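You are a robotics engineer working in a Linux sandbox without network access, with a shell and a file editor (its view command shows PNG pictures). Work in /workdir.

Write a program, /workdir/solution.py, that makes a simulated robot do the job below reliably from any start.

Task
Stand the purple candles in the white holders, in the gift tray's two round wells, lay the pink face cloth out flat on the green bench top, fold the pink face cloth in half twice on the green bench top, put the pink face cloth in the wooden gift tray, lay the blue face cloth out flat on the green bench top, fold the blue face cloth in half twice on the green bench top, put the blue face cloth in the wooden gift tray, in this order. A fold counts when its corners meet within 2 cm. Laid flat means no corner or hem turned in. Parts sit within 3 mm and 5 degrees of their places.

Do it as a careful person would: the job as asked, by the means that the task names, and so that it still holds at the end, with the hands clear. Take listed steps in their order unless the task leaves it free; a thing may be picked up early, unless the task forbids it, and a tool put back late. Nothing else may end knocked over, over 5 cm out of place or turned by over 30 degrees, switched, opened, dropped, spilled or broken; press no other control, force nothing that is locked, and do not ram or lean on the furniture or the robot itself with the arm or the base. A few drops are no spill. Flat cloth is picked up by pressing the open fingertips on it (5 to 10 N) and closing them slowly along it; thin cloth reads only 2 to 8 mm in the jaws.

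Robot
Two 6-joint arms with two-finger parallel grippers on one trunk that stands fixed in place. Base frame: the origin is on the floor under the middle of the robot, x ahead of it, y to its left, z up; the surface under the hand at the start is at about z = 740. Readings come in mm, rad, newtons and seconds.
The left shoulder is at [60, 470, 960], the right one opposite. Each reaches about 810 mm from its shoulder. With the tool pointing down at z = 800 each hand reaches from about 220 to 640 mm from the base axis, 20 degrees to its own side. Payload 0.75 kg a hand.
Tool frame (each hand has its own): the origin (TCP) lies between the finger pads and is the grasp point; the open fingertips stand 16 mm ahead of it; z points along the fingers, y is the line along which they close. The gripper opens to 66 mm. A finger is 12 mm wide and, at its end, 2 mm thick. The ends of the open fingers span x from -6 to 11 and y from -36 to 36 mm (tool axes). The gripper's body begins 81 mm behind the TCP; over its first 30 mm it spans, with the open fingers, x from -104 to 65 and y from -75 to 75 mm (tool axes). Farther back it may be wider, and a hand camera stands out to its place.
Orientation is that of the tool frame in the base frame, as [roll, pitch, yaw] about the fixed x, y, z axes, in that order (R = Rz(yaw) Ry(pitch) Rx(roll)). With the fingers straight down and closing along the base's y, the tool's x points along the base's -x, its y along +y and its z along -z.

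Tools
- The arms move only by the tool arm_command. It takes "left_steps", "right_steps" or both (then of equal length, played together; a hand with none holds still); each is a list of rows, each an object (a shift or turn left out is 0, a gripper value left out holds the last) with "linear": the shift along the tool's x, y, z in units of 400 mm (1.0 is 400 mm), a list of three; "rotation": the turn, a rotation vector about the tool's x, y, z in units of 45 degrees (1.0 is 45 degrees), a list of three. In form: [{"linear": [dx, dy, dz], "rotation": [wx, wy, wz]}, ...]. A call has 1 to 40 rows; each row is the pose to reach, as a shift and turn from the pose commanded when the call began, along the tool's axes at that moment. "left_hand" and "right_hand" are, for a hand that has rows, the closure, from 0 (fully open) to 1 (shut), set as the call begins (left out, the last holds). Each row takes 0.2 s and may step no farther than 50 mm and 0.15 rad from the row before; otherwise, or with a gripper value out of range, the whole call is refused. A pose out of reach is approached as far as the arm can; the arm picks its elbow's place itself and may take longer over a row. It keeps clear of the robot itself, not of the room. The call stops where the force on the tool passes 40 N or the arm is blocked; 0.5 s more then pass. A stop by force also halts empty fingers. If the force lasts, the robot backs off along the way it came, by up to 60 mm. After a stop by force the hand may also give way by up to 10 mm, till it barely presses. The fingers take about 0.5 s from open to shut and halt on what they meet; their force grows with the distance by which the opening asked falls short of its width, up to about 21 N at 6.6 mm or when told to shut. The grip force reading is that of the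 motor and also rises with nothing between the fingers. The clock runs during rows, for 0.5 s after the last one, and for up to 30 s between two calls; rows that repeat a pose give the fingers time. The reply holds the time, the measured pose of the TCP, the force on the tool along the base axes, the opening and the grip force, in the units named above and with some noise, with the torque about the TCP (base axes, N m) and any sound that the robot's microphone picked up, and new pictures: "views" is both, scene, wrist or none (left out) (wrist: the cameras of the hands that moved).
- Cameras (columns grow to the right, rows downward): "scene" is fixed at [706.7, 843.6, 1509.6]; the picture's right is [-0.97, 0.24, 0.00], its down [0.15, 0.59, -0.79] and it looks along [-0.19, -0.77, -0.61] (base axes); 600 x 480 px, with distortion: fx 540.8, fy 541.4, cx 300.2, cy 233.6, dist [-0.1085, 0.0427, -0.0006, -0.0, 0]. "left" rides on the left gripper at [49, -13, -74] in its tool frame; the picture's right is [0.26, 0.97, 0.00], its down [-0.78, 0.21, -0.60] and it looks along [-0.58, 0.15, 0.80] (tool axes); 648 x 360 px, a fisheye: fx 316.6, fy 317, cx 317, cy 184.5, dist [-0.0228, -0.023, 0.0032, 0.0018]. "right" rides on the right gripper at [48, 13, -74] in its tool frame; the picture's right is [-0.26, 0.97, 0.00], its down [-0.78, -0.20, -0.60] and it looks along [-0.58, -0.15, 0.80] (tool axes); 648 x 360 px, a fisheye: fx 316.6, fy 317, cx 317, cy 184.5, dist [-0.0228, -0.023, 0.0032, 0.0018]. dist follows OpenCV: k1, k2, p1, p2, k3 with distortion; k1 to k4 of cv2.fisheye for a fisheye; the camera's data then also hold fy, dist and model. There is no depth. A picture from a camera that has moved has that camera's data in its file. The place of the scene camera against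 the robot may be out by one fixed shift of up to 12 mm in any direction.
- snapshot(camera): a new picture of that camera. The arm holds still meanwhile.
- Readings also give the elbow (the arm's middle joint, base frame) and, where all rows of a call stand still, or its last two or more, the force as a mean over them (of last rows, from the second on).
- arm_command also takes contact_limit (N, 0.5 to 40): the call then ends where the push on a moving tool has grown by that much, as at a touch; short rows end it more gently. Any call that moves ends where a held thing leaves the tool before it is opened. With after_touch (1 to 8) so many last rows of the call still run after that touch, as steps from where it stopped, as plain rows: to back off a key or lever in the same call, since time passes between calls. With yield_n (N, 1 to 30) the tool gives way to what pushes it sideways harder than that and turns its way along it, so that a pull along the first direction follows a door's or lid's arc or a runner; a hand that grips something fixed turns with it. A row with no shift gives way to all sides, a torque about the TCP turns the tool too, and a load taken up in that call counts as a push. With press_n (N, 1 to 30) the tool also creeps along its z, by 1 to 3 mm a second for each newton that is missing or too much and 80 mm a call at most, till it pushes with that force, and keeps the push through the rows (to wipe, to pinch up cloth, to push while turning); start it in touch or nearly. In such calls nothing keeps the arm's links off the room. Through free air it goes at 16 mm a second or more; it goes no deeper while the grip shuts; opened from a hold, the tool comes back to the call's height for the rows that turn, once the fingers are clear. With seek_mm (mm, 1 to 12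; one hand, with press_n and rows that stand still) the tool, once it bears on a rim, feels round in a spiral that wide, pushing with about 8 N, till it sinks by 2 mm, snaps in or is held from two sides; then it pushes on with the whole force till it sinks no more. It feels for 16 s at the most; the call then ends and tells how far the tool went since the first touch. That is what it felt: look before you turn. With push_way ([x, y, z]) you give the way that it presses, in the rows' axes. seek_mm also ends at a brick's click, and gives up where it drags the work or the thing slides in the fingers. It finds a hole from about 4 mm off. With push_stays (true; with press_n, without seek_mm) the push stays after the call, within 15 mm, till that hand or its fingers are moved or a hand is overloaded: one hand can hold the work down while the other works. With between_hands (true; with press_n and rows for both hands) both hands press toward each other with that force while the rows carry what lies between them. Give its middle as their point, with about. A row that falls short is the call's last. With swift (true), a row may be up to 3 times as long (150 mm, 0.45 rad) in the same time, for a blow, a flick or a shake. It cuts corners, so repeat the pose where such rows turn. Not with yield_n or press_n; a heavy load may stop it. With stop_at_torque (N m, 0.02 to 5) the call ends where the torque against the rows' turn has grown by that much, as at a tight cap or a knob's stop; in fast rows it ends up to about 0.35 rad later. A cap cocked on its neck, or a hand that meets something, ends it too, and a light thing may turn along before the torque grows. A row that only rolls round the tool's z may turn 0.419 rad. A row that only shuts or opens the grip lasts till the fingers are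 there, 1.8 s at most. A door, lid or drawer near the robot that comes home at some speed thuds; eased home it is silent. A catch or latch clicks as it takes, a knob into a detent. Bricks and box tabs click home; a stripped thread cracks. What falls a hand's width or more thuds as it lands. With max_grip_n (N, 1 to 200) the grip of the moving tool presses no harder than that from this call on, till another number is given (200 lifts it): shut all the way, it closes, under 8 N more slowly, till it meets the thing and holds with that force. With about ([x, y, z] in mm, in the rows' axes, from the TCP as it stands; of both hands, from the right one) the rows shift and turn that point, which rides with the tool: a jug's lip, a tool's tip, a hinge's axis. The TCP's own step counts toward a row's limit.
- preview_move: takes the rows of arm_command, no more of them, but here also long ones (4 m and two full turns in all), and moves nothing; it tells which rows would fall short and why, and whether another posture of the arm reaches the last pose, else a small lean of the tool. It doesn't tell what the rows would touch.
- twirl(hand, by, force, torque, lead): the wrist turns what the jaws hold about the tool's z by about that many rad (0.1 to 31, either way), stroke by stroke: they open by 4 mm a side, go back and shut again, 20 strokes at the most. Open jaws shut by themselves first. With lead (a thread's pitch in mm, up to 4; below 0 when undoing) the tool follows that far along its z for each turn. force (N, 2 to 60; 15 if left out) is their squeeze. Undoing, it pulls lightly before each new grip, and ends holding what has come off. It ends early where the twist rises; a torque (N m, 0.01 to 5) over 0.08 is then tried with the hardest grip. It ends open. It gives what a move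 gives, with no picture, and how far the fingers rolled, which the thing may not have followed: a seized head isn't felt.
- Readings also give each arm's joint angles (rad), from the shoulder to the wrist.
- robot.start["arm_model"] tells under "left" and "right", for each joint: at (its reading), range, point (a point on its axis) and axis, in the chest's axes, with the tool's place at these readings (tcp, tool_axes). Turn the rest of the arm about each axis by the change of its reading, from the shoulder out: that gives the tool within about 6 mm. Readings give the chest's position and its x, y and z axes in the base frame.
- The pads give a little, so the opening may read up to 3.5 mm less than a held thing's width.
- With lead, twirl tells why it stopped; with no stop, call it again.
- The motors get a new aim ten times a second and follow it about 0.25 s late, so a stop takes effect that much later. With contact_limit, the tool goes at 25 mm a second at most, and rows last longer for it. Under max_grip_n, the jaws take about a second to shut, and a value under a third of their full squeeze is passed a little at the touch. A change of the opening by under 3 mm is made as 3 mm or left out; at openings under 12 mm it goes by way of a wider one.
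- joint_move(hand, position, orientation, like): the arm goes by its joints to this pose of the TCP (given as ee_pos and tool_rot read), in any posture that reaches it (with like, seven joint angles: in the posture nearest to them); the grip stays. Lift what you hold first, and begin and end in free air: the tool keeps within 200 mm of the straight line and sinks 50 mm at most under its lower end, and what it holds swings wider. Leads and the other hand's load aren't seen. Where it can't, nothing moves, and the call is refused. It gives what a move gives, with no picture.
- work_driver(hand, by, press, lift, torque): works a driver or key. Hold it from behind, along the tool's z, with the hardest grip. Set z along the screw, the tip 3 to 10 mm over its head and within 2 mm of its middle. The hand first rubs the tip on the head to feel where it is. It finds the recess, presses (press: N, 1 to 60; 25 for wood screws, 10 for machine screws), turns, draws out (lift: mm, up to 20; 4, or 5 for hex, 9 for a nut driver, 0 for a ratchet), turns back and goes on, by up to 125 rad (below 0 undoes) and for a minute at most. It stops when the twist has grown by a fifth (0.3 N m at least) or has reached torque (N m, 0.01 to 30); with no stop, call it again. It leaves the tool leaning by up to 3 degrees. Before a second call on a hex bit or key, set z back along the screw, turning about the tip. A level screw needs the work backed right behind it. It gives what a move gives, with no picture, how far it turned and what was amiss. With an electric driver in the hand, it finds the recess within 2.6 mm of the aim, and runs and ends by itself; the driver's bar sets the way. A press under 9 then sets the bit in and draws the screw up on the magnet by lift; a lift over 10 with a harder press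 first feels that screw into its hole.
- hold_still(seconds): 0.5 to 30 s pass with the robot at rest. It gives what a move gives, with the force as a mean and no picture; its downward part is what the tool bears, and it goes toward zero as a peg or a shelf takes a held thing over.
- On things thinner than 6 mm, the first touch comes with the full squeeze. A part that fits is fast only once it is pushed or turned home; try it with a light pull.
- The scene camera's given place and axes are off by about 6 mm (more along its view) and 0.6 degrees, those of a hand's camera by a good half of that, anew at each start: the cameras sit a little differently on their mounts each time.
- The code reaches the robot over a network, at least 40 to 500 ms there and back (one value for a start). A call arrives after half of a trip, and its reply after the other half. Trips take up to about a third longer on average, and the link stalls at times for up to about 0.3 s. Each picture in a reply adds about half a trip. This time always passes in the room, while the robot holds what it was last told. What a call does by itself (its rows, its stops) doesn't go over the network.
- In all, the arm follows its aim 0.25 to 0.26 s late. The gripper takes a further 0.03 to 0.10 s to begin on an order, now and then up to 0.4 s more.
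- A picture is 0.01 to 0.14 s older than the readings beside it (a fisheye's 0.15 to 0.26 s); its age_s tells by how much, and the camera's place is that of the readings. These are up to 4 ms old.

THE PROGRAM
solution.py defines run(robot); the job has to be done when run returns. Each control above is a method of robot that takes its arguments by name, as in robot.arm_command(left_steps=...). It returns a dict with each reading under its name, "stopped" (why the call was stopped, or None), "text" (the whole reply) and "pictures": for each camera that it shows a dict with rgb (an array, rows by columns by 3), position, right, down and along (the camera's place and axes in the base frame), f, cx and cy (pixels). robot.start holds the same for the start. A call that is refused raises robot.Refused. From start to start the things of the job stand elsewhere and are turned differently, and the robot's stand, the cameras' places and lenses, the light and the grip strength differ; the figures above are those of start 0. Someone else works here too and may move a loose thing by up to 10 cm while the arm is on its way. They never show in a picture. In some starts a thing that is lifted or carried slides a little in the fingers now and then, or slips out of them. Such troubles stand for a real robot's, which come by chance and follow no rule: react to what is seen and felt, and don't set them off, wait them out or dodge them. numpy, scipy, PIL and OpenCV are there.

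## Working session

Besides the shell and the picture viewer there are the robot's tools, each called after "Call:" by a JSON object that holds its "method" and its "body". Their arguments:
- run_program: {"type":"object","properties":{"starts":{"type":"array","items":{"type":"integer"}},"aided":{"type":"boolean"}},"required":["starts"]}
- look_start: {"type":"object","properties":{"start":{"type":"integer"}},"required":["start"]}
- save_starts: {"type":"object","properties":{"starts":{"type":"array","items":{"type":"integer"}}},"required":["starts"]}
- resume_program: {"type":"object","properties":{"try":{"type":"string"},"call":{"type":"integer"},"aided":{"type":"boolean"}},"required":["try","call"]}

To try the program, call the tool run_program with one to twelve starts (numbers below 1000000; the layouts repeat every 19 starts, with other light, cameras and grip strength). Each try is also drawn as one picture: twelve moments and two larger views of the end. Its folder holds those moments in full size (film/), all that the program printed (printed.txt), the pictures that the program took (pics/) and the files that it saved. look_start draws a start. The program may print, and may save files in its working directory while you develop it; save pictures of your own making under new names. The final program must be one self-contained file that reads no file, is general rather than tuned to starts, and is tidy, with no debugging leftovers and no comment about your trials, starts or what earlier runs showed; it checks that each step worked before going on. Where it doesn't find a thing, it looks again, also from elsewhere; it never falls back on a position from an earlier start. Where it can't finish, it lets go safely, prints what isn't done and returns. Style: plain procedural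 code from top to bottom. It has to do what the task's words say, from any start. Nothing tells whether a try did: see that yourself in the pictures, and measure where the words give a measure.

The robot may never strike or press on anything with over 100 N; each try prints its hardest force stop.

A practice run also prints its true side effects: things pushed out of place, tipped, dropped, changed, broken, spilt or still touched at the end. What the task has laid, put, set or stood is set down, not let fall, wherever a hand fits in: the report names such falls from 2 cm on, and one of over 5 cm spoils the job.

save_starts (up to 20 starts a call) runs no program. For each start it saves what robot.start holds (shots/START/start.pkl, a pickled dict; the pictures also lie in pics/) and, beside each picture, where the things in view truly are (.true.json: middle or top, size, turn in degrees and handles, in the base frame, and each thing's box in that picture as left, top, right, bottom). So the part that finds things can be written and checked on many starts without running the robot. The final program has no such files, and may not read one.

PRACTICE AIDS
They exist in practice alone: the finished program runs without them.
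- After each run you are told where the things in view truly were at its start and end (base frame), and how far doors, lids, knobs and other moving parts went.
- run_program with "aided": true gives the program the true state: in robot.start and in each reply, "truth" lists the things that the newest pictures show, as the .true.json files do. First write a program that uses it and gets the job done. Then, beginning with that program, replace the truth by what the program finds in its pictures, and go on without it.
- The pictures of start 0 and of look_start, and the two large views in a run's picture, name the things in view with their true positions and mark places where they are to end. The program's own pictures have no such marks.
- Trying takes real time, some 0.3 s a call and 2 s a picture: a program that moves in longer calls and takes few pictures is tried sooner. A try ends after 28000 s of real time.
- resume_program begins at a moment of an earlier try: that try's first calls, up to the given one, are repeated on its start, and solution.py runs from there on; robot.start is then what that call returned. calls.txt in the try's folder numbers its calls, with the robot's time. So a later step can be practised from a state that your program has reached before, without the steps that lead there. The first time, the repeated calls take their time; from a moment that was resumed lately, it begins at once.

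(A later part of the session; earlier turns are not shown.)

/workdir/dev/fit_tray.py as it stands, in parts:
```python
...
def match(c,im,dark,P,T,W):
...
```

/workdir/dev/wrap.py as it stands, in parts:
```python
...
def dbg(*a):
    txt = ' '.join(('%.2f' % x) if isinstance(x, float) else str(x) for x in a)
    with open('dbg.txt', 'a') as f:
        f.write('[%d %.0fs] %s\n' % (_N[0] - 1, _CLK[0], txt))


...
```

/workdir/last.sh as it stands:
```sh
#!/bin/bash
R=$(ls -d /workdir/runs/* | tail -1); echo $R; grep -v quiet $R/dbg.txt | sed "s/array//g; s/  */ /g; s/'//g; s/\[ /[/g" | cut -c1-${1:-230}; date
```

Call:
{"method": "run_program", "body": {"starts": [0,1,4,5,6,7,8,9,11,12,14,15], "aided": true}}

```text
start 0: the program ran to its end; ended at 775 s after 325 calls; force stops 0; side effects: none; picture: runs/029_start0/film.png
truly, at the start (base frame, mm): white votive holder middle [331.0, 32.0, 764.0], turned -83.0 degrees; purple votive candle middle [387.0, 139.0, 774.0], turned 161.0 degrees; white votive holder middle [456.0, -109.0, 764.0], turned 68.0 degrees; purple votive candle middle [367.0, -56.0, 774.0], turned 115.0 degrees; pink face cloth middle [356.0, 273.0, 757.0], its own corners [[355.0, 360.0, 743.0], [314.0, 243.0, 743.0], [354.0, 227.0, 757.0], [446.0, 385.0, 743.0]], 44% lying open; green bench top top [599.0, -5.0, 740.0], turned -90.0 degrees; wooden gift tray top [526.0, -290.0, 745.0], turned -90.0 degrees; blue face cloth middle [626.0, 234.0, 768.0], its own corners [[625.0, 303.0, 743.0], [617.0, 196.0, 744.0], [596.0, 134.0, 743.0], [679.0, 230.0, 754.0]], 20% lying open; wooden gift tray middle [494.0, -290.0, 757.0], turned -90.0 degrees; lantern knob middle [359.0, 490.0, 754.0], turned 90.0 degrees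; cream pillar candle middle [359.0, 565.0, 778.0], turned -90.0 degrees; lantern roof middle [519.0, 555.0, 776.0], turned -90.0 degrees
truly, at the end (base frame, mm): white votive holder middle [330.0, -250.0, 769.0], turned -148.0 degrees; purple votive candle middle [330.0, -251.0, 785.0], turned 82.0 degrees; white votive holder middle [329.0, -333.0, 769.0], turned 24.0 degrees; purple votive candle middle [329.0, -333.0, 785.0], turned 59.0 degrees; pink face cloth middle [612.0, -291.0, 761.0], its own corners [[576.0, -360.0, 763.0], [572.0, -365.0, 775.0], [563.0, -366.0, 748.0], [565.0, -349.0, 757.0]], 26% lying open; green bench top top [599.0, -5.0, 740.0], turned -90.0 degrees; wooden gift tray top [525.0, -295.0, 745.0], turned -91.0 degrees; blue face cloth middle [459.0, -291.0, 760.0], its own corners [[412.0, -352.0, 774.0], [423.0, -353.0, 777.0], [413.0, -367.0, 748.0], [414.0, -365.0, 758.0]], 27% lying open; lantern knob middle [359.0, 490.0, 754.0], turned 90.0 degrees; cream pillar candle middle [359.0, 565.0, 778.0], turned -90.0 degrees; brass candle cup middle [359.0, 645.0, 756.0], turned -90.0 degrees; wooden gift tray middle [493.0, -294.0, 757.0], turned -91.0 degrees; lantern roof middle [519.0, 555.0, 776.0], turned -90.0 degrees; red t-shirt middle [505.0, -638.0, 771.0], its own corners (two of the hem, then the upper outer ends) [[434.0, -640.0, 741.0], [496.0, -639.0, 742.0], [534.0, -734.0, 741.0], [447.0, -558.0, 746.0]], the middle of its top edge [588.0, -636.0, 743.0], 19% lying open
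real 1508 s

start 1: the program ran to its end; ended at 579 s after 263 calls; force stops 1, the hardest at 40 N; side effects: none; picture: runs/029_start1/film.png
truly, at the start (base frame, mm): white votive holder middle [304.0, 125.0, 764.0], turned 178.0 degrees; purple votive candle middle [358.0, -108.0, 774.0], turned 140.0 degrees; white votive holder middle [469.0, -126.0, 764.0], turned -1.0 degrees; purple votive candle middle [313.0, -25.0, 774.0], turned -24.0 degrees; pink face cloth middle [372.0, 292.0, 758.0], its own corners [[366.0, 367.0, 743.0], [330.0, 258.0, 743.0], [375.0, 246.0, 754.0], [463.0, 382.0, 743.0]], 40% lying open; green bench top top [599.0, -5.0, 740.0], turned -90.0 degrees; wooden gift tray top [526.0, -290.0, 745.0], turned -90.0 degrees; blue face cloth middle [604.0, 311.0, 766.0], its own corners [[610.0, 375.0, 743.0], [606.0, 272.0, 743.0], [566.0, 199.0, 747.0], [657.0, 304.0, 768.0]], 25% lying open; lantern knob middle [359.0, 490.0, 754.0], turned 90.0 degrees; cream pillar candle middle [359.0, 565.0, 778.0], turned -90.0 degrees; lantern roof middle [519.0, 555.0, 776.0], turned -90.0 degrees; wooden gift tray middle [494.0, -290.0, 757.0], turned -90.0 degrees
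truly, at the end (base frame, mm): white votive holder middle [330.0, -245.0, 769.0], turned 129.0 degrees; purple votive candle middle [330.0, -328.0, 785.0], turned 94.0 degrees; white votive holder middle [330.0, -329.0, 769.0], turned -39.0 degrees; purple votive candle middle [331.0, -245.0, 785.0], turned -84.0 degrees; pink face cloth middle [578.0, -279.0, 760.0], its own corners [[522.0, -353.0, 748.0], [535.0, -354.0, 761.0], [516.0, -322.0, 765.0], [509.0, -318.0, 778.0]], 28% lying open; green bench top top [599.0, -5.0, 740.0], turned -90.0 degrees; blue face cloth middle [428.0, -276.0, 761.0], its own corners [[377.0, -346.0, 752.0], [375.0, -331.0, 766.0], [369.0, -325.0, 777.0], [372.0, -339.0, 750.0]], 26% lying open; lantern knob middle [359.0, 490.0, 754.0], turned 90.0 degrees; cream pillar candle middle [359.0, 565.0, 778.0], turned -90.0 degrees; brass candle cup middle [359.0, 645.0, 756.0], turned -90.0 degrees; lantern roof middle [519.0, 555.0, 776.0], turned -90.0 degrees; wooden gift tray middle [496.0, -289.0, 757.0], turned -90.0 degrees; red t-shirt middle [505.0, -638.0, 771.0], its own corners (two of the hem, then the upper outer ends) [[434.0, -640.0, 741.0], [496.0, -639.0, 742.0], [534.0, -734.0, 741.0], [447.0, -558.0, 746.0]], the middle of its top edge [588.0, -636.0, 743.0], 19% lying open
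real 1262 s

start 4: the program ran to its end; ended at 622 s after 315 calls; force stops 0; side effects: none; picture: runs/029_start4/film.png
truly, at the start (base frame, mm): white votive holder middle [529.0, 68.0, 764.0], turned 55.0 degrees; purple votive candle middle [318.0, 16.0, 774.0], turned 157.0 degrees; white votive holder middle [398.0, 24.0, 764.0], turned 4.0 degrees; purple votive candle middle [416.0, 100.0, 774.0], turned -147.0 degrees; pink face cloth middle [383.0, 331.0, 757.0], its own corners [[393.0, 430.0, 743.0], [345.0, 317.0, 743.0], [405.0, 319.0, 754.0], [492.0, 414.0, 743.0]], 43% lying open; green bench top top [599.0, 95.0, 740.0], turned -90.0 degrees; wooden gift tray top [526.0, -190.0, 745.0], turned -90.0 degrees; blue face cloth middle [620.0, 393.0, 767.0], its own corners [[615.0, 468.0, 743.0], [615.0, 367.0, 744.0], [583.0, 284.0, 743.0], [678.0, 379.0, 767.0]], 20% lying open; wooden gift tray middle [494.0, -190.0, 757.0], turned -90.0 degrees; lantern knob middle [359.0, 590.0, 754.0], turned 90.0 degrees; cream pillar candle middle [359.0, 665.0, 778.0], turned -90.0 degrees; lantern roof middle [519.0, 655.0, 776.0], turned -90.0 degrees
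truly, at the end (base frame, mm): white votive holder middle [331.0, -160.0, 769.0], turned -9.0 degrees; purple votive candle middle [333.0, -244.0, 785.0], turned 94.0 degrees; white votive holder middle [333.0, -244.0, 769.0], turned -56.0 degrees; purple votive candle middle [330.0, -159.0, 785.0], turned 132.0 degrees; pink face cloth middle [430.0, 55.0, 743.0], its own corners [[313.0, -78.0, 745.0], [565.0, -61.0, 745.0], [548.0, 187.0, 744.0], [292.0, 172.0, 743.0]], 99% lying open; green bench top top [599.0, 95.0, 740.0], turned -90.0 degrees; wooden gift tray top [529.0, -197.0, 745.0], turned -88.0 degrees; blue face cloth middle [620.0, 393.0, 767.0], its own corners [[615.0, 468.0, 743.0], [615.0, 367.0, 744.0], [583.0, 284.0, 743.0], [678.0, 379.0, 767.0]], 20% lying open; wooden gift tray middle [497.0, -198.0, 757.0], turned -88.0 degrees
the pink face cloth could not be folded and packed
real 1085 s

start 5: the program ran to its end; ended at 505 s after 223 calls; force stops 0; side effects: none; picture: runs/029_start5/film.png
truly, at the start (base frame, mm): white votive holder middle [306.0, 31.0, 764.0], turned 41.0 degrees; purple votive candle middle [371.0, 124.0, 774.0], turned -75.0 degrees; white votive holder middle [413.0, -148.0, 764.0], turned 163.0 degrees; purple votive candle middle [307.0, 127.0, 774.0], turned 167.0 degrees; pink face cloth middle [385.0, 288.0, 757.0], its own corners [[363.0, 370.0, 743.0], [357.0, 247.0, 742.0], [399.0, 262.0, 782.0], [455.0, 393.0, 743.0]], 43% lying open; green bench top top [599.0, -5.0, 740.0], turned -90.0 degrees; wooden gift tray top [526.0, -290.0, 745.0], turned -90.0 degrees; blue face cloth middle [623.0, 292.0, 767.0], its own corners [[606.0, 364.0, 745.0], [620.0, 266.0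, 744.0], [599.0, 188.0, 743.0], [684.0, 288.0, 747.0]], 20% lying open; wooden gift tray middle [494.0, -290.0, 757.0], turned -90.0 degrees; lantern knob middle [359.0, 490.0, 754.0], turned 90.0 degrees; cream pillar candle middle [359.0, 565.0, 778.0], turned -90.0 degrees
truly, at the end (base frame, mm): white votive holder middle [329.0, -247.0, 769.0], turned -24.0 degrees; purple votive candle middle [331.0, -332.0, 785.0], turned -161.0 degrees; white votive holder middle [330.0, -333.0, 769.0], turned 108.0 degrees; purple votive candle middle [329.0, -247.0, 785.0], turned 92.0 degrees; pink face cloth middle [357.0, 171.0, 754.0], its own corners [[396.0, 310.0, 767.0], [378.0, 196.0, 743.0], [325.0, 6.0, 748.0], [399.0, 86.0, 771.0]], 44% lying open; green bench top top [599.0, -5.0, 740.0], turned -90.0 degrees; wooden gift tray top [526.0, -290.0, 745.0], turned -90.0 degrees; blue face cloth middle [623.0, 292.0, 767.0], its own corners [[606.0, 364.0, 745.0], [620.0, 266.0, 744.0], [599.0, 188.0, 743.0], [684.0, 288.0, 747.0]], 20% lying open; lantern knob middle [359.0, 490.0, 754.0], turned 90.0 degrees; cream pillar candle middle [359.0, 565.0, 778.0], turned -90.0 degrees; brass candle cup middle [359.0, 645.0, 756.0], turned -90.0 degrees; wooden gift tray middle [494.0, -290.0, 757.0], turned -90.0 degrees; lantern roof middle [519.0, 555.0, 776.0], turned -90.0 degrees; red t-shirt middle [505.0, -638.0, 771.0], its own corners (two of the hem, then the upper outer ends) [[434.0, -640.0, 741.0], [496.0, -639.0, 742.0], [534.0, -734.0, 741.0], [447.0, -558.0, 746.0]], the middle of its top edge [588.0, -636.0, 743.0], 19% lying open
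the pink face cloth could not be folded and packed
real 1028 s

start 6: the program ran to its end; ended at 625 s after 276 calls; force stops 1, the hardest at 40 N; side effects: none; picture: runs/029_start6/film.png
truly, at the start (base frame, mm): white votive holder middle [437.0, -86.0, 764.0], turned 133.0 degrees; purple votive candle middle [475.0, 43.0, 774.0], turned -122.0 degrees; white votive holder middle [300.0, -119.0, 764.0], turned -122.0 degrees; purple votive candle middle [409.0, -4.0, 774.0], turned -14.0 degrees; pink face cloth middle [402.0, 279.0, 756.0], its own corners [[417.0, 354.0, 743.0], [367.0, 256.0, 742.0], [465.0, 254.0, 749.0], [499.0, 381.0, 743.0]], 43% lying open; green bench top top [599.0, -5.0, 740.0], turned -90.0 degrees; wooden gift tray top [526.0, -290.0, 745.0], turned -90.0 degrees; blue face cloth middle [629.0, 264.0, 766.0], its own corners [[597.0, 332.0, 743.0], [643.0, 240.0, 744.0], [656.0, 153.0, 746.0], [682.0, 261.0, 794.0]], 21% lying open; wooden gift tray middle [494.0, -290.0, 757.0], turned -90.0 degrees
truly, at the end (base frame, mm): white votive holder middle [329.0, -333.0, 769.0], turned 84.0 degrees; purple votive candle middle [330.0, -250.0, 785.0], turned -173.0 degrees; white votive holder middle [330.0, -249.0, 769.0], turned -178.0 degrees; purple votive candle middle [329.0, -332.0, 785.0], turned -68.0 degrees; pink face cloth middle [602.0, -296.0, 759.0], its own corners [[540.0, -365.0, 748.0], [547.0, -359.0, 754.0], [551.0, -358.0, 760.0], [557.0, -355.0, 770.0]], 27% lying open; green bench top top [599.0, -5.0, 740.0], turned -90.0 degrees; wooden gift tray top [527.0, -291.0, 745.0], turned -90.0 degrees; blue face cloth middle [460.0, -295.0, 759.0], its own corners [[413.0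, -347.0, 771.0], [407.0, -372.0, 754.0], [407.0, -361.0, 754.0], [409.0, -358.0, 764.0]], 27% lying open; lantern knob middle [359.0, 490.0, 754.0], turned 90.0 degrees; cream pillar candle middle [359.0, 565.0, 778.0], turned -90.0 degrees; brass candle cup middle [359.0, 645.0, 756.0], turned -90.0 degrees; wooden gift tray middle [495.0, -291.0, 757.0], turned -90.0 degrees; lantern roof middle [519.0, 555.0, 776.0], turned -90.0 degrees; red t-shirt middle [505.0, -638.0, 771.0], its own corners (two of the hem, then the upper outer ends) [[434.0, -640.0, 741.0], [496.0, -639.0, 742.0], [534.0, -734.0, 741.0], [447.0, -558.0, 746.0]], the middle of its top edge [588.0, -636.0, 743.0], 19% lying open
real 1333 s

start 7: the program ran to its end; ended at 577 s after 260 calls; force stops 0; side effects: none; picture: runs/029_start7/film.png
truly, at the start (base frame, mm): white votive holder middle [493.0, -34.0, 764.0], turned -106.0 degrees; purple votive candle middle [366.0, 35.0, 774.0], turned 170.0 degrees; white votive holder middle [429.0, -115.0, 764.0], turned 17.0 degrees; purple votive candle middle [355.0, -38.0, 774.0], turned -47.0 degrees; pink face cloth middle [356.0, 275.0, 758.0], its own corners [[360.0, 367.0, 743.0], [318.0, 262.0, 746.0], [381.0, 261.0, 773.0], [443.0, 375.0, 743.0]], 41% lying open; green bench top top [599.0, -5.0, 740.0], turned -90.0 degrees; wooden gift tray top [526.0, -290.0, 745.0], turned -90.0 degrees; blue face cloth middle [557.0, 210.0, 760.0], its own corners [[585.0, 278.0, 744.0], [563.0, 182.0, 744.0], [497.0, 119.0, 743.0], [487.0, 204.0, 760.0]], 29% lying open; wooden gift tray middle [494.0, -290.0, 757.0], turned -90.0 degrees; lantern knob middle [359.0, 490.0, 754.0], turned 90.0 degrees
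truly, at the end (base frame, mm): white votive holder middle [331.0, -247.0, 769.0], turned -153.0 degrees; purple votive candle middle [331.0, -248.0, 785.0], turned 108.0 degrees; white votive holder middle [330.0, -332.0, 769.0], turned -30.0 degrees; purple votive candle middle [330.0, -333.0, 785.0], turned -103.0 degrees; pink face cloth middle [612.0, -290.0, 757.0], its own corners [[565.0, -348.0, 760.0], [572.0, -370.0, 778.0], [567.0, -368.0, 749.0], [571.0, -351.0, 766.0]], 28% lying open; green bench top top [599.0, -5.0, 740.0], turned -90.0 degrees; wooden gift tray top [527.0, -290.0, 745.0], turned -90.0 degrees; blue face cloth middle [473.0, -282.0, 759.0], its own corners [[431.0, -342.0, 764.0], [430.0, -342.0, 776.0], [417.0, -360.0, 748.0], [432.0, -358.0, 753.0]], 28% lying open; lantern knob middle [359.0, 490.0, 754.0], turned 90.0 degrees; cream pillar candle middle [359.0, 565.0, 778.0], turned -90.0 degrees; brass candle cup middle [359.0, 645.0, 756.0], turned -90.0 degrees; wooden gift tray middle [495.0, -289.0, 757.0], turned -90.0 degrees; lantern roof middle [519.0, 555.0, 776.0], turned -90.0 degrees; red t-shirt middle [505.0, -638.0, 771.0], its own corners (two of the hem, then the upper outer ends) [[434.0, -640.0, 741.0], [496.0, -639.0, 742.0], [534.0, -734.0, 741.0], [447.0, -558.0, 746.0]], the middle of its top edge [588.0, -636.0, 743.0], 19% lying open
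real 1194 s

start 8: the program ran to its end; ended at 620 s after 276 calls; force stops 1, the hardest at 40 N; side effects: none; picture: runs/029_start8/film.png
truly, at the start (base frame, mm): white votive holder middle [508.0, 120.0, 764.0], turned 3.0 degrees; purple votive candle middle [339.0, -38.0, 774.0], turned 49.0 degrees; white votive holder middle [412.0, 111.0, 764.0], turned 64.0 degrees; purple votive candle middle [297.0, 133.0, 774.0], turned -159.0 degrees; pink face cloth middle [376.0, 382.0, 756.0], its own corners [[361.0, 460.0, 743.0], [344.0, 351.0, 743.0], [393.0, 391.0, 750.0], [450.0, 504.0, 743.0]], 44% lying open; green bench top top [599.0, 95.0, 740.0], turned -90.0 degrees; wooden gift tray top [526.0, -190.0, 745.0], turned -90.0 degrees; blue face cloth middle [640.0, 322.0, 763.0], its own corners [[615.0, 389.0, 743.0], [658.0, 297.0, 742.0], [671.0, 209.0, 747.0], [691.0, 340.0, 778.0]], 25% lying open; wooden gift tray middle [494.0, -190.0, 757.0], turned -90.0 degrees; lantern knob middle [359.0, 590.0, 754.0], turned 90.0 degrees
truly, at the end (base frame, mm): white votive holder middle [331.0, -231.0, 769.0], turned -65.0 degrees; purple votive candle middle [332.0, -232.0, 785.0], turned -11.0 degrees; white votive holder middle [331.0, -146.0, 769.0], turned 4.0 degrees; purple votive candle middle [331.0, -147.0, 785.0], turned 127.0 degrees; pink face cloth middle [436.0, 81.0, 747.0], its own corners [[349.0, -63.0, 743.0], [303.0, 188.0, 743.0], [479.0, 202.0, 743.0], [559.0, 1.0, 749.0]], 77% lying open; green bench top top [599.0, 95.0, 740.0], turned -90.0 degrees; wooden gift tray top [527.0, -189.0, 745.0], turned -90.0 degrees; blue face cloth middle [640.0, 322.0, 763.0], its own corners [[615.0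, 389.0, 743.0], [658.0, 297.0, 742.0], [671.0, 209.0, 747.0], [691.0, 340.0, 778.0]], 25% lying open; lantern knob middle [359.0, 590.0, 754.0], turned 90.0 degrees; red t-shirt middle [505.0, -538.0, 771.0], its own corners (two of the hem, then the upper outer ends) [[435.0, -539.0, 741.0], [496.0, -539.0, 742.0], [534.0, -634.0, 741.0], [447.0, -458.0, 746.0]], the middle of its top edge [588.0, -536.0, 743.0], 19% lying open; cream pillar candle middle [359.0, 665.0, 778.0], turned -90.0 degrees; brass candle cup middle [359.0, 745.0, 756.0], turned -90.0 degrees; wooden gift tray middle [495.0, -189.0, 757.0], turned -90.0 degrees; lantern roof middle [519.0, 655.0, 776.0], turned -90.0 degrees
the pink face cloth could not be folded and packed
real 1224 s

start 9: the program ran to its end; ended at 653 s after 297 calls; force stops 0; side effects: none; picture: runs/029_start9/film.png
truly, at the start (base frame, mm): white votive holder middle [455.0, 72.0, 764.0], turned -135.0 degrees; purple votive candle middle [401.0, 185.0, 774.0], turned 7.0 degrees; white votive holder middle [320.0, -53.0, 764.0], turned 85.0 degrees; purple votive candle middle [331.0, 159.0, 774.0], turned -97.0 degrees; pink face cloth middle [344.0, 350.0, 757.0], its own corners [[336.0, 443.0, 743.0], [309.0, 329.0, 743.0], [357.0, 350.0, 753.0], [433.0, 457.0, 743.0]], 41% lying open; green bench top top [599.0, 95.0, 740.0], turned -90.0 degrees; wooden gift tray top [526.0, -190.0, 745.0], turned -90.0 degrees; blue face cloth middle [536.0, 380.0, 767.0], its own corners [[522.0, 455.0, 743.0], [535.0, 355.0, 744.0], [508.0, 274.0, 743.0], [596.0, 365.0, 771.0]], 21% lying open; wooden gift tray middle [494.0, -190.0, 757.0], turned -90.0 degrees; lantern knob middle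 [359.0, 590.0, 754.0], turned 90.0 degrees; lantern roof middle [519.0, 655.0, 776.0], turned -90.0 degrees; cream pillar candle middle [359.0, 665.0, 778.0], turned -90.0 degrees
truly, at the end (base frame, mm): white votive holder middle [337.0, -140.0, 769.0], turned 161.0 degrees; purple votive candle middle [336.0, -225.0, 785.0], turned -88.0 degrees; white votive holder middle [336.0, -226.0, 769.0], turned 14.0 degrees; purple votive candle middle [337.0, -140.0, 785.0], turned -169.0 degrees; pink face cloth middle [376.0, 40.0, 746.0], its own corners [[315.0, -84.0, 744.0], [316.0, 169.0, 743.0], [321.0, 166.0, 754.0], [310.0, -84.0, 757.0]], 52% lying open; green bench top top [599.0, 95.0, 740.0], turned -90.0 degrees; wooden gift tray top [533.0, -185.0, 745.0], turned -91.0 degrees; blue face cloth middle [536.0, 380.0, 767.0], its own corners [[522.0, 455.0, 743.0], [535.0, 355.0, 744.0], [506.0, 276.0, 743.0], [596.0, 365.0, 771.0]], 21% lying open; lantern knob middle [359.0, 590.0, 754.0], turned 90.0 degrees; cream pillar candle middle [359.0, 665.0, 778.0], turned -90.0 degrees; red t-shirt middle [505.0, -538.0, 771.0], its own corners (two of the hem, then the upper outer ends) [[434.0, -540.0, 741.0], [496.0, -539.0, 742.0], [534.0, -634.0, 741.0], [447.0, -458.0, 746.0]], the middle of its top edge [588.0, -536.0, 743.0], 19% lying open; lantern roof middle [519.0, 655.0, 776.0], turned -90.0 degrees; wooden gift tray middle [501.0, -185.0, 757.0], turned -91.0 degrees
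the pink face cloth could not be folded and packed
real 1119 s

start 11: the program ran to its end; ended at 855 s after 347 calls; force stops 0; side effects: none; picture: runs/029_start11/film.png
truly, at the start (base frame, mm): white votive holder middle [467.0, -49.0, 764.0], turned -85.0 degrees; purple votive candle middle [482.0, 82.0, 774.0], turned -168.0 degrees; white votive holder middle [308.0, -56.0, 764.0], turned -35.0 degrees; purple votive candle middle [412.0, 71.0, 774.0], turned 10.0 degrees; pink face cloth middle [408.0, 233.0, 758.0], its own corners [[385.0, 330.0, 743.0], [373.0, 209.0, 743.0], [422.0, 239.0, 769.0], [481.0, 349.0, 743.0]], 41% lying open; green bench top top [599.0, -5.0, 740.0], turned -90.0 degrees; wooden gift tray top [526.0, -290.0, 745.0], turned -90.0 degrees; blue face cloth middle [641.0, 277.0, 769.0], its own corners [[608.0, 341.0, 744.0], [646.0, 252.0, 744.0], [648.0, 171.0, 743.0], [691.0, 298.0, 765.0]], 20% lying open; lantern knob middle [359.0, 490.0, 754.0], turned 90.0 degrees; wooden gift tray middle [494.0, -290.0, 757.0], turned -90.0 degrees; cream pillar candle middle [359.0, 565.0, 778.0], turned -90.0 degrees
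truly, at the end (base frame, mm): white votive holder middle [327.0, -247.0, 769.0], turned -134.0 degrees; purple votive candle middle [328.0, -247.0, 785.0], turned 128.0 degrees; white votive holder middle [329.0, -332.0, 769.0], turned -93.0 degrees; purple votive candle middle [330.0, -331.0, 785.0], turned -63.0 degrees; pink face cloth middle [584.0, -283.0, 757.0], its own corners [[541.0, -323.0, 769.0], [507.0, -345.0, 749.0], [521.0, -363.0, 750.0], [528.0, -324.0, 761.0]], 31% lying open; green bench top top [599.0, -5.0, 740.0], turned -90.0 degrees; wooden gift tray top [525.0, -290.0, 745.0], turned -90.0 degrees; blue face cloth middle [357.0, 136.0, 753.0], its own corners [[306.0, 84.0, 755.0], [293.0, 76.0, 758.0], [290.0, 77.0, 743.0], [293.0, 79.0, 764.0]], 26% lying open; lantern knob middle [359.0, 490.0, 754.0], turned 90.0 degrees; cream pillar candle middle [359.0, 565.0, 778.0], turned -90.0 degrees; brass candle cup middle [359.0, 645.0, 756.0], turned -90.0 degrees; lantern roof middle [519.0, 555.0, 776.0], turned -90.0 degrees; wooden gift tray middle [493.0, -290.0, 757.0], turned -90.0 degrees; red t-shirt middle [505.0, -638.0, 771.0], its own corners (two of the hem, then the upper outer ends) [[434.0, -640.0, 741.0], [496.0, -639.0, 742.0], [534.0, -734.0, 741.0], [447.0, -558.0, 746.0]], the middle of its top edge [588.0, -636.0, 743.0], 19% lying open
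the blue face cloth could not be folded and packed
real 1610 s

start 12: the program ran to its end; ended at 496 s after 203 calls; force stops 0; side effects: none; picture: runs/029_start12/film.png
truly, at the start (base frame, mm): white votive holder middle [300.0, -34.0, 764.0], turned 62.0 degrees; purple votive candle middle [393.0, -145.0, 774.0], turned 133.0 degrees; white votive holder middle [524.0, -158.0, 764.0], turned -60.0 degrees; purple votive candle middle [424.0, -11.0, 774.0], turned -58.0 degrees; pink face cloth middle [387.0, 244.0, 755.0], its own corners [[368.0, 318.0, 743.0], [358.0, 207.0, 743.0], [418.0, 258.0, 750.0], [443.0, 375.0, 743.0]], 44% lying open; green bench top top [599.0, -55.0, 740.0], turned -90.0 degrees; wooden gift tray top [526.0, -340.0, 745.0], turned -90.0 degrees; blue face cloth middle [614.0, 178.0, 764.0], its own corners [[624.0, 246.0, 743.0], [615.0, 145.0, 743.0], [576.0, 66.0, 747.0], [670.0, 175.0, 765.0]], 24% lying open; wooden gift tray middle [494.0, -340.0, 757.0], turned -90.0 degrees; lantern knob middle [359.0, 440.0, 754.0], turned 90.0 degrees
truly, at the end (base frame, mm): white votive holder middle [329.0, -299.0, 769.0], turned 3.0 degrees; purple votive candle middle [330.0, -384.0, 785.0], turned 89.0 degrees; white votive holder middle [329.0, -384.0, 769.0], turned -95.0 degrees; purple votive candle middle [330.0, -299.0, 785.0], turned -108.0 degrees; pink face cloth middle [429.0, -19.0, 752.0], its own corners [[543.0, 57.0, 752.0], [386.0, -12.0, 760.0], [301.0, -136.0, 744.0], [560.0, -130.0, 743.0]], 79% lying open; green bench top top [599.0, -55.0, 740.0], turned -90.0 degrees; wooden gift tray top [526.0, -341.0, 745.0], turned -90.0 degrees; blue face cloth middle [434.0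, 83.0, 749.0], its own corners [[574.0, 124.0, 743.0], [532.0, 3.0, 743.0], [411.0, -7.0, 743.0], [402.0, 194.0, 743.0]], 52% lying open; cream pillar candle middle [359.0, 515.0, 778.0], turned -90.0 degrees; lantern knob middle [359.0, 440.0, 754.0], turned 90.0 degrees; wooden gift tray middle [494.0, -341.0, 757.0], turned -90.0 degrees; lantern roof middle [519.0, 505.0, 776.0], turned -90.0 degrees; red t-shirt middle [505.0, -688.0, 771.0], its own corners (two of the hem, then the upper outer ends) [[434.0, -690.0, 741.0], [496.0, -689.0, 742.0], [534.0, -784.0, 741.0], [447.0, -608.0, 746.0]], the middle of its top edge [588.0, -686.0, 743.0], 19% lying open
the pink face cloth could not be folded and packed
real 996 s

start 14: the program ran to its end; ended at 250 s after 130 calls; force stops 0; side effects: none; picture: runs/029_start14/film.png
truly, at the start (base frame, mm): white votive holder middle [387.0, 13.0, 764.0], turned -109.0 degrees; purple votive candle middle [273.0, 42.0, 774.0], turned 127.0 degrees; white votive holder middle [306.0, -143.0, 764.0], turned -8.0 degrees; purple votive candle middle [502.0, -29.0, 774.0], turned -165.0 degrees; pink face cloth middle [337.0, 317.0, 757.0], its own corners [[322.0, 412.0, 743.0], [300.0, 295.0, 743.0], [402.0, 295.0, 764.0], [419.0, 422.0, 736.0]], 43% lying open; green bench top top [599.0, -5.0, 740.0], turned -90.0 degrees; wooden gift tray top [526.0, -290.0, 745.0], turned -90.0 degrees; blue face cloth middle [642.0, 274.0, 768.0], its own corners [[654.0, 343.0, 743.0], [637.0, 246.0, 744.0], [591.0, 180.0, 743.0], [686.0, 267.0, 786.0]], 20% lying open; wooden gift tray middle [494.0, -290.0, 757.0], turned -90.0 degrees; lantern knob middle [359.0, 490.0, 754.0], turned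 90.0 degrees
truly, at the end (base frame, mm): white votive holder middle [328.0, -249.0, 769.0], turned -165.0 degrees; purple votive candle middle [308.0, 90.0, 774.0], turned 127.0 degrees; white votive holder middle [328.0, -332.0, 769.0], turned -65.0 degrees; purple votive candle middle [502.0, -29.0, 774.0], turned -165.0 degrees; pink face cloth middle [337.0, 317.0, 757.0], its own corners [[322.0, 412.0, 743.0], [300.0, 295.0, 743.0], [402.0, 295.0, 764.0], [419.0, 422.0, 736.0]], 43% lying open; green bench top top [599.0, -5.0, 740.0], turned -90.0 degrees; wooden gift tray top [526.0, -290.0, 745.0], turned -90.0 degrees; blue face cloth middle [642.0, 274.0, 768.0], its own corners [[654.0, 343.0, 743.0], [637.0, 246.0, 744.0], [591.0, 180.0, 743.0], [686.0, 267.0, 786.0]], 20% lying open; lantern knob middle [359.0, 490.0, 754.0], turned 90.0 degrees; wooden gift tray middle [494.0, -290.0, 757.0], turned -90.0 degrees; cream pillar candle middle [359.0, 565.0, 778.0], turned -90.0 degrees
Traceback (most recent call last):
  File "solution.py", line 1570, in run
    _run(_Proxy(robot))
    ~~~~^^^^^^^^^^^^^^^
  File "solution.py", line 1469, in run
    stand_candles()
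    ~~~~~~~~~~~~~^^
  File "solution.py", line 922, in stand_candles
    stand_part(kind, index)
    ~~~~~~~~~~^^^^^^^^^^^^^
  File "solution.py", line 915, in stand_part
    raise GiveUp('a %s could not be stood in its place' % kind)
<run_path>.GiveUp: a candle could not be stood in its place

real 419 s

start 15: the program ran to its end; ended at 95 s after 50 calls; force stops 0; side effects: none; picture: runs/029_start15/film.png
truly, at the start (base frame, mm): white votive holder middle [373.0, -147.0, 764.0], turned 155.0 degrees; purple votive candle middle [509.0, 150.0, 774.0], turned 75.0 degrees; white votive holder middle [447.0, 46.0, 764.0], turned -61.0 degrees; purple votive candle middle [398.0, -64.0, 774.0], turned 92.0 degrees; pink face cloth middle [421.0, 273.0, 757.0], its own corners [[420.0, 360.0, 743.0], [380.0, 249.0, 743.0], [433.0, 284.0, 757.0], [523.0, 329.0, 743.0]], 41% lying open; green bench top top [599.0, -5.0, 740.0], turned -90.0 degrees; wooden gift tray top [526.0, -290.0, 745.0], turned -90.0 degrees; blue face cloth middle [600.0, 259.0, 765.0], its own corners [[602.0, 328.0, 743.0], [609.0, 223.0, 743.0], [584.0, 147.0, 746.0], [646.0, 251.0, 789.0]], 25% lying open; wooden gift tray middle [494.0, -290.0, 757.0], turned -90.0 degrees; lantern knob middle [359.0, 490.0, 754.0], turned 90.0 degrees; cream pillar candle middle [359.0, 565.0, 778.0], turned -90.0 degrees
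truly, at the end (base frame, mm): white votive holder middle [329.0, -333.0, 769.0], turned 97.0 degrees; purple votive candle middle [509.0, 150.0, 774.0], turned 75.0 degrees; white votive holder middle [263.0, 4.0, 764.0], turned -73.0 degrees; purple votive candle middle [398.0, -64.0, 774.0], turned 92.0 degrees; pink face cloth middle [421.0, 273.0, 757.0], its own corners [[420.0, 360.0, 743.0], [380.0, 249.0, 743.0], [433.0, 284.0, 757.0], [523.0, 329.0, 743.0]], 41% lying open; green bench top top [599.0, -5.0, 740.0], turned -90.0 degrees; wooden gift tray top [526.0, -290.0, 745.0], turned -90.0 degrees; blue face cloth middle [600.0, 259.0, 765.0], its own corners [[602.0, 328.0, 743.0], [609.0, 223.0, 743.0], [584.0, 147.0, 746.0], [646.0, 251.0, 789.0]], 25% lying open; lantern knob middle [359.0, 490.0, 754.0], turned 90.0 degrees; cream pillar candle middle [359.0, 565.0, 778.0], turned -90.0 degrees; brass candle cup middle [359.0, 645.0, 756.0], turned -90.0 degrees; wooden gift tray middle [494.0, -290.0, 757.0], turned -90.0 degrees; lantern roof middle [519.0, 555.0, 776.0], turned -90.0 degrees; red t-shirt middle [505.0, -638.0, 771.0], its own corners (two of the hem, then the upper outer ends) [[434.0, -640.0, 741.0], [496.0, -639.0, 742.0], [534.0, -734.0, 741.0], [447.0, -558.0, 746.0]], the middle of its top edge [588.0, -636.0, 743.0], 19% lying open
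Traceback (most recent call last):
  File "solution.py", line 1570, in run
    _run(_Proxy(robot))
    ~~~~^^^^^^^^^^^^^^^
  File "solution.py", line 1469, in run
    stand_candles()
    ~~~~~~~~~~~~~^^
  File "solution.py", line 922, in stand_candles
    stand_part(kind, index)
    ~~~~~~~~~~^^^^^^^^^^^^^
  File "solution.py", line 915, in stand_part
    raise GiveUp('a %s could not be stood in its place' % kind)
<run_path>.GiveUp: a holder could not be stood in its place

real 168 s
```

```bash
cd /workdir && cat > dev/sm.py <<'EOF'
"""sm.py RUNPREFIX: one line of cloth moves per run"""
import sys, glob, re, numpy as np
def pairs(c):
    d=lambda i,j:np.hypot(*(c[i,:2]-c[j,:2]))
    return min(sorted((d(0,1),d(2,3)))[::-1],sorted((d(1,2),d(0,3)))[::-1])
for run in sorted(glob.glob(f'/workdir/runs/{sys.argv[1]}*'),key=lambda r:(r.split('/')[-1][:3],int(r.split('start')[1].split('_')[0]))):
    out=[]; t=0
    for l in open(run+'/dbg.txt'):
        m=re.match(r'\[(\d+) (\d+)s\] (.*)',l)
        if not m: continue
        n,t,x=m.groups()
        if x.startswith('CANDLES'): out.append(f'candles {t}s')
        elif x.startswith('TRUTH folds'):
            w=x.split(); f=int(w[2]); c=np.array([[int(v) for v in p.split(',')] for p in w[4:8]])
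            op=re.search(r'open (\S+)',x).group(1); sp=re.search(r'spread (\d+)',x).group(1)
            out.append(f'[{n}]'+(f'o{op[1:] if op[0]=="0" else op}' if f==0 else 'F1(%d,%d)'%tuple(pairs(c)) if f==1 else f'F2({sp})' if f==2 else f'T({sp})'))
        elif x.startswith('PLAN'): out.append('LR' if 'left' in x and 'right' in x else 'L' if 'left' in x else 'R')
        elif x.startswith('NOT SIGHTED'): out.append('unseen')
        elif x.startswith('NO POSES'): out.append('nopose')
        elif x.startswith('CARRY FAILED'): out.append('SLIP' if 'True' in x else 'HELDUP')
        elif x.startswith('pinched') and float(x.split()[-1])<0.8: out.append('miss')
        elif x.startswith('scooped') and float(x.split(' W ')[1].split()[0])<0.8: out.append('smiss')
        elif x.startswith('SHORT') and out and out[-1]!='short': out.append('short')
        elif 'passed its limit' in x: out.append('FORCE')
        elif 'left the tool' in x: out.append('LOST')
        elif x.startswith('PACKED'): out.append('\n    PACKED')
        elif x.startswith('GAVE') or 'Traceback' in x: out.append('GAVEUP')
    print(run.split('/')[-1],' '.join(out),t+'s')
EOF
python3 dev/sm.py 029
```

```text
029_start0 candles 204s [115]o.44 L [125]o.46 LR miss [133]o.45 L short [143]o.47 LR short [154]o1.00 [165]F1(20,15) [180]F2(36) [194]T(17) 
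    PACKED [195]o.20 L short unseen [198]o.20 L short HELDUP [207]o.29 L short [217]o.45 LR miss [225]o.44 L [235]o.56 LR LOST HELDUP [249]o.67 LR [260]o.83 LR nopose [262]o.83 LR [273]o.95 LR [284]o1.00 [295]F1(16,13) [310]F2(20) [324]T(17) 
    PACKED 773s
029_start1 candles 147s [90]o.40 L [100]o.52 LR [111]o1.00 [122]F1(21,18) [137]F2(39) FORCE [151]T(44) 
    PACKED [152]o.25 L [162]o.35 LR [173]o.58 LR [176]o.58 LR [179]o.58 L [189]o.51 LR [200]o.75 LR [211]o.79 LR [222]o1.00 [233]F1(17,5) [248]F2(15) [262]T(22) 
    PACKED 578s
029_start4 candles 334s [203]o.43 L [213]o.60 LR short [224]o.76 LR [235]o1.00 LR short [246]o1.00 LR [257]o1.00 SLIP [266]o1.00 LR [277]o1.00 LR [288]o1.00 L nopose [290]o1.00 LR [301]o1.00 LR miss short [309]o.99 L short unseen short [311]o.99 LR short unseen short [313]o.99 LR short unseen GAVEUP short 622s
029_start5 candles 168s [98]o.43 L [108]o.43 L miss [116]o.43 LR [127]o.65 LR [138]o.67 LR [149]o.66 LR [160]o.67 L [170]o.51 L [180]o.41 LR unseen [182]o.41 L [192]o.49 L [202]o.41 L short LOST HELDUP [211]o.41 L [221]o.44 LR unseen GAVEUP 501s
029_start6 candles 187s [110]o.43 L [120]o.51 LR [131]o.92 LR [142]o1.00 [153]F1(15,14) LOST [168]F2(20) FORCE [182]T(19) 
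    PACKED [183]o.21 L [193]o.39 LR miss [201]o.40 L [211]o.42 LR nopose [213]o.42 LR [224]o.89 LR [235]o1.00 [246]F1(16,13) [261]F2(14) [275]T(25) 
    PACKED 624s
029_start7 candles 172s [103]o.41 L [113]o.46 LR [124]o.98 [135]F1(21,12) LOST [150]F2(27) [164]T(23) 
    PACKED [165]o.30 L short [175]o.33 L LOST HELDUP [184]o.33 L LOST HELDUP [193]o.33 LR SLIP [208]o.68 LR [219]o1.00 [230]F1(21,13) [245]F2(21) [259]T(22) 
    PACKED 575s
029_start8 FORCE candles 212s [124]o.44 L [134]o.54 LR short [145]o.63 LR [156]o.99 [167]F1(48,25) [182]F2(77) LR [193]o.33 L short [203]o.57 LR [214]o.70 LR SLIP [228]o.48 LR miss miss [236]o.49 L [246]o.73 LR miss [254]o.73 LR [265]o.79 LR GAVEUP 616s
029_start9 candles 305s [177]o.41 L miss [185]o.42 L [195]o.58 LR unseen [197]o.58 L [207]o.46 LR nopose [209]o.46 LR nopose [211]o.46 L LOST SLIP [221]o.64 L [231]o.57 LR LOST HELDUP LOST SLIP [246]o.30 LR [257]o.68 L miss [265]o.69 L [275]o.56 LR [286]o1.00 GAVEUP 649s
029_start11 candles 215s [116]o.41 LR [119]o.41 L [129]o.51 LR [140]o.91 LR miss [148]o.93 LR [159]o1.00 [170]F1(27,9) [185]F2(29) [199]T(44) 
    PACKED [200]o.20 L [210]o.36 LR [221]o.36 LR [232]o.40 LR [243]o.44 LR [254]o.43 LR [265]o.42 L short miss [273]o.43 LR miss [281]o.43 L miss [289]o.44 L short [299]o.45 LR [310]o.67 LR [321]o1.00 [332]F1(21,3) GAVEUP 852s
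029_start12 candles 159s [90]o.44 L [100]o.34 LR miss [108]o.34 L [118]o.42 LR nopose [120]o.42 L [130]o.52 LR [133]o.52 LR nopose [135]o.52 L [145]o.71 LR [156]o.97 [167]F1(20,12) LR short [178]o.54 LR [189]o.96 LR [200]o.79 LR short GAVEUP 488s
029_start14 GAVEUP 250s
029_start15 LOST GAVEUP 95s
```

```bash
cd /workdir && for s in 15 14; do echo == $s; grep -v quiet runs/029_start$s/dbg.txt | sed "s/array//g; s/  */ /g" | grep -v "held \|foot\|tray \[" | cut -c1-170 | tail -$((s==15?24:42)) | grep -v File; done
```

```text
== 15
[33 63s] STOPPED stopped in row 6 (right hand): the force on the tool changed by as much as was asked; the commanded pose now l
[36 70s] parts [('holder', ([333.3, 19.7])), ('candle', ([511.3, 147.7])), ('candle', ([399.3, -64.3]))]
[36 70s] stand holder 1 right [333.3 19.7] 1.06 0.00
[38 75s] pick right holder expected [333.3 19.7] seen [335.3 22.7] [335.4 23.2 788.4] 72
[45 87s] parts [('candle', ([511.3, 147.7])), ('candle', ([399.3, -64.3]))]
[46 89s] parts [('candle', ([511.3, 147.7])), ('candle', ([399.3, -64.3]))]
[47 90s] parts [('candle', ([511.3, 147.7])), ('candle', ([399.3, -64.3]))]
[48 92s] parts [('candle', ([511.3, 147.7])), ('candle', ([399.3, -64.3]))]
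[49 93s] parts [('candle', ([511.3, 149.7])), ('candle', ([399.3, -64.3]))]
[50 95s] parts [('candle', ([511.3, 147.7])), ('candle', ([399.3, -64.3]))]
[50 95s] Traceback (most recent call last):
 _run(_Proxy(robot))
 ~~~~^^^^^^^^^^^^^^^
 stand_candles()
 ~~~~~~~~~~~~~^^
 stand_part(kind, index)
 ~~~~~~~~~~^^^^^^^^^^^^^
 raise GiveUp('a %s could not be stood in its place' % kind)
<run_path>.GiveUp: a holder could not be stood in its place

== 14
[107 213s] SHORT left h row 1 (row 1: the arm would meet the other arm; short by 19.0 mm and 0.035 rad)
[108 214s] SHORT left h row 1 (row 1: the arm would meet the other arm; short by 41.0 mm and 0.07 rad)
[111 220s] SHORT right row 1 (row 1: the arm would meet the other arm; short by 18.0 mm and 0.017 rad)
[111 220s] parts [('holder', ([277.3, -83.1])), ('candle', ([501.3, -27.1])), ('candle', ([309.3, 92.9]))]
[111 220s] stand candle 0 left [309.3 92.9] -0.99 0.25
[112 222s] SHORT left h row 2 (row 2: the arm would meet the other arm; short by 31.0 mm and 0.087 rad)
[113 223s] SHORT left h row 1 (row 1: the arm would meet the other arm; short by 25.0 mm and 0.052 rad)
[113 223s] pick left candle expected [309.3 92.9] seen [310.3 86.9] [310.3 85.4 795.4] 50
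[114 225s] SHORT left h row 1 (row 1: the arm would meet the other arm; short by 24.0 mm and 0.052 rad)
[114 225s] pick left candle expected [310.3 85.4] seen [310.3 87.4] [310.3 85.4 795.7] 50
[115 226s] SHORT left h row 1 (row 1: the arm would meet the other arm; short by 26.0 mm and 0.052 rad)
[115 226s] pick left candle expected [310.3 85.4] seen [310.3 86.4] [309.9 86. 796.7] 55
[116 228s] SHORT left h row 1 (row 1: the arm would meet the other arm; short by 20.0 mm and 0.035 rad)
[117 229s] SHORT left h row 1 (row 1: the arm would meet the other arm; short by 18.0 mm and 0.035 rad)
[118 230s] SHORT left h row 1 (row 1: the arm would meet the other arm; short by 39.0 mm and 0.07 rad)
[121 236s] SHORT right row 1 (row 1: the arm would meet the other arm; short by 17.0 mm and 0.017 rad)
[121 236s] parts [('holder', ([277.3, -87.1])), ('candle', ([501.3, -27.1])), ('candle', ([307.3, 92.9]))]
[121 236s] stand candle 0 left [307.3 92.9] -0.99 0.25
[122 238s] SHORT left h row 2 (row 2: the arm would meet the other arm; short by 33.0 mm and 0.105 rad)
[123 239s] SHORT left h row 1 (row 1: the arm would meet the other arm; short by 26.0 mm and 0.052 rad)
[123 239s] pick left candle expected [307.3 92.9] seen [311.3 86.9] [309.8 86.2 797. ] 62
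[124 241s] SHORT left h row 1 (row 1: the arm would meet the other arm; short by 25.0 mm and 0.052 rad)
[124 241s] pick left candle expected [309.8 86.2] seen [310.8 87.2] [309.8 86.2 797. ] 50
[125 242s] SHORT left h row 1 (row 1: the arm would meet the other arm; short by 26.0 mm and 0.052 rad)
[125 242s] pick left candle expected [309.8 86.2] seen [310.8 88.2] [309.8 86. 796.7] 55
[126 244s] SHORT left h row 1 (row 1: the arm would meet the other arm; short by 21.0 mm and 0.052 rad)
[127 245s] SHORT left h row 1 (row 1: the arm would meet the other arm; short by 18.0 mm and 0.035 rad)
[128 246s] SHORT left h row 1 (row 1: the arm would meet the other arm; short by 43.0 mm and 0.07 rad)
[130 250s] Traceback (most recent call last):
 _run(_Proxy(robot))
 ~~~~^^^^^^^^^^^^^^^
 stand_candles()
 ~~~~~~~~~~~~~^^
 stand_part(kind, index)
 ~~~~~~~~~~^^^^^^^^^^^^^
 raise GiveUp('a %s could not be stood in its place' % kind)
<run_path>.GiveUp: a candle could not be stood in its place
```

```bash
cd /workdir && cat > dev/d.sh <<'EOF'
#!/bin/bash
# d.sh RUN first last [width] : dbg lines of calls first..last
awk -v a=$2 -v b=$3 '{n=substr($1,2)+0; if ($1 ~ /^\[/ && n>=a && n<=b) print}' /workdir/runs/$1/dbg.txt | { [ -n "$Q" ] && cat || grep -v quiet; } | sed "s/array//g; s/  */ /g; s/'//g; s/\[ /[/g; s/ [0-9]*s\]/]/; s/stopped in //" | cut -c1-${4:-150}
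EOF
chmod +x dev/d.sh; dev/d.sh 029_start15 21 45 | grep -v "held "; python3 - <<'EOF'
import json
L=[json.loads(l) for l in open('/workdir/runs/029_start15/log.jsonl')]
for n in range(22,46):
    e=L[n]; print(n,e['call'][:3],[round(v) for v in e['right_ee_pos']],e['right_width'],[ (t['centre'],t['tilt']) for t in e.get('truth') or [] if 'holder' in t['name'] and t['centre'][1]>-320])
EOF
dev/d.sh 029_start14 60 85 | grep -v "held \|foot" | head -24
```

```text
[22] seated holder 56 [-1.7 0.5 0. ] [0.2 0.2 0.9]
[23] tray [174] [496.5 -292. 0. ] 0.07 1.57
[23] parts [(holder, ([449.3, 43.7])), (candle, ([511.3, 147.7])), (candle, ([399.3, -64.3]))]
[23] stand holder 1 right [449.3 43.7] 0.92 0.35
[25] pick right holder expected [449.3 43.7] seen [446.3 48.7] [447. 49.4 788.2] 55
[33] STOPPED row 6 (right hand): the force on the tool changed by as much as was asked; the commanded pose now l
[36] tray [171] [496.5 -291.8 0. ] 0.08 1.40
[36] parts [(holder, ([333.3, 19.7])), (candle, ([511.3, 147.7])), (candle, ([399.3, -64.3]))]
[36] stand holder 1 right [333.3 19.7] 1.06 0.00
[38] pick right holder expected [333.3 19.7] seen [335.3 22.7] [335.4 23.2 788.4] 72
[45] tray [173] [496.5 -291.9 0. ] 0.09 1.44
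[45] parts [(candle, ([511.3, 147.7])), (candle, ([399.3, -64.3]))]
22 arm [336, -332, 841] 65.5 [([447.0, 46.0, 764.0], 0)]
23 arm [251, -452, 1005] 65.5 [([447.0, 46.0, 764.0], 0)]
24 arm [444, 41, 862] 65.5 [([447.0, 46.0, 764.0], 0)]
25 arm [448, 38, 845] 65.5 [([447.0, 46.0, 764.0], 0)]
26 arm [442, 45, 819] 65.5 [([447.0, 46.0, 764.0], 0)]
27 arm [446, 43, 779] 65.5 [([447.0, 46.0, 764.0], 0)]
28 arm [446, 43, 778] 48.0 [([449.0, 46.0, 764.0], 0)]
29 arm [446, 44, 794] 48.0 [([449.0, 46.0, 780.0], 1)]
30 arm [444, 43, 803] 48.0 [([448.0, 46.0, 790.0], 1)]
31 arm [328, 20, 812] 48.0 [([331.0, 23.0, 798.0], 1)]
32 arm [332, 16, 792] 48.0 [([336.0, 19.0, 778.0], 1)]
33 arm [329, 19, 778] 48.0 [([333.0, 22.0, 764.0], 0)]
34 arm [330, 18, 778] 65.9 [([333.0, 22.0, 764.0], 0)]
35 arm [327, 17, 832] 65.9 [([333.0, 22.0, 764.0], 0)]
36 arm [244, -449, 1015] 65.9 [([333.0, 22.0, 764.0], 0)]
37 arm [334, 20, 866] 65.9 [([333.0, 22.0, 764.0], 0)]
38 arm [336, 19, 847] 65.9 [([333.0, 22.0, 764.0], 0)]
39 arm [335, 24, 817] 65.9 [([333.0, 22.0, 764.0], 0)]
40 arm [340, 23, 778] 65.9 [([333.0, 22.0, 764.0], 0)]
41 arm [334, 23, 776] 65.9 [([333.0, 22.0, 764.0], 0)]
42 arm [333, 23, 777] 48.0 [([330.0, 24.0, 764.0], 0)]
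43 arm [334, 26, 796] 48.0 [([332.0, 27.0, 783.0], 0)]
44 arm [337, 26, 868] 0.0 [([263.0, 4.0, 764.0], 92)]
45 arm [247, -451, 1002] 0.0 [([263.0, 4.0, 764.0], 92)]
[60] SHORT right row 1 (row 1: joint 2 at its end (1 is at the shoulder); short by 22.0 mm and 0.0 rad)
[60] pick right candle expected [311.3 88.3] seen [307.3 84.3] [307.6 87.6 795.3] 56
[61] SHORT right row 1 (row 1: joint 2 at its end (1 is at the shoulder); short by 10.0 mm and 0.0 rad)
[61] tray [128] [495. -288.3 0. ] 0.44 0.76
[61] parts [(candle, ([501.3, -27.1])), (candle, ([307.3, 90.9]))]
[61] stand candle 0 left [307.3 90.9] -0.99 0.25
[62] SHORT left h row 10 (row 10: the arm would meet the other arm; short by 12.0 mm and 0.035 rad)
[63] SHORT left h row 1 (row 1: the arm would meet the other arm; short by 23.0 mm and 0.052 rad)
[63] pick left candle expected [307.3 90.9] seen [310.3 88.9] [309.7 86.6 797.7] 58
[64] SHORT left h row 1 (row 1: the arm would meet the other arm; short by 24.0 mm and 0.052 rad)
[64] pick left candle expected [309.7 86.6] seen [310.7 88.6] [309.8 86.7 797.7] 54
[65] SHORT left h row 1 (row 1: the arm would meet the other arm; short by 24.0 mm and 0.052 rad)
[65] pick left candle expected [309.8 86.7] seen [310.8 87.7] [309.7 86.5 797.5] 48
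[66] SHORT left h row 1 (row 1: the arm would meet the other arm; short by 24.0 mm and 0.035 rad)
[67] SHORT left h row 1 (row 1: the arm would meet the other arm; short by 18.0 mm and 0.035 rad)
[68] SHORT left h row 1 (row 1: the arm would meet the other arm; short by 38.0 mm and 0.052 rad)
[71] SHORT right row 1 (row 1: the arm is stretched; short by 33.0 mm and 0.017 rad)
[71] tray [120] [495. -287.8 0. ] 0.45 1.03
[71] parts [(candle, ([501.3, -27.1])), (candle, ([307.3, 88.9]))]
[71] stand candle 0 left [307.3 88.9] -0.99 0.25
[72] SHORT left h row 2 (row 2: the arm would meet the other arm; short by 32.0 mm and 0.07 rad)
[73] SHORT left h row 1 (row 1: the arm would meet the other arm; short by 24.0 mm and 0.052 rad)
[73] pick left candle expected [307.3 88.9] seen [311.3 87.9] [310. 86.6 797.3] 52
[74] SHORT left h row 1 (row 1: the arm would meet the other arm; short by 23.0 mm and 0.052 rad)
```

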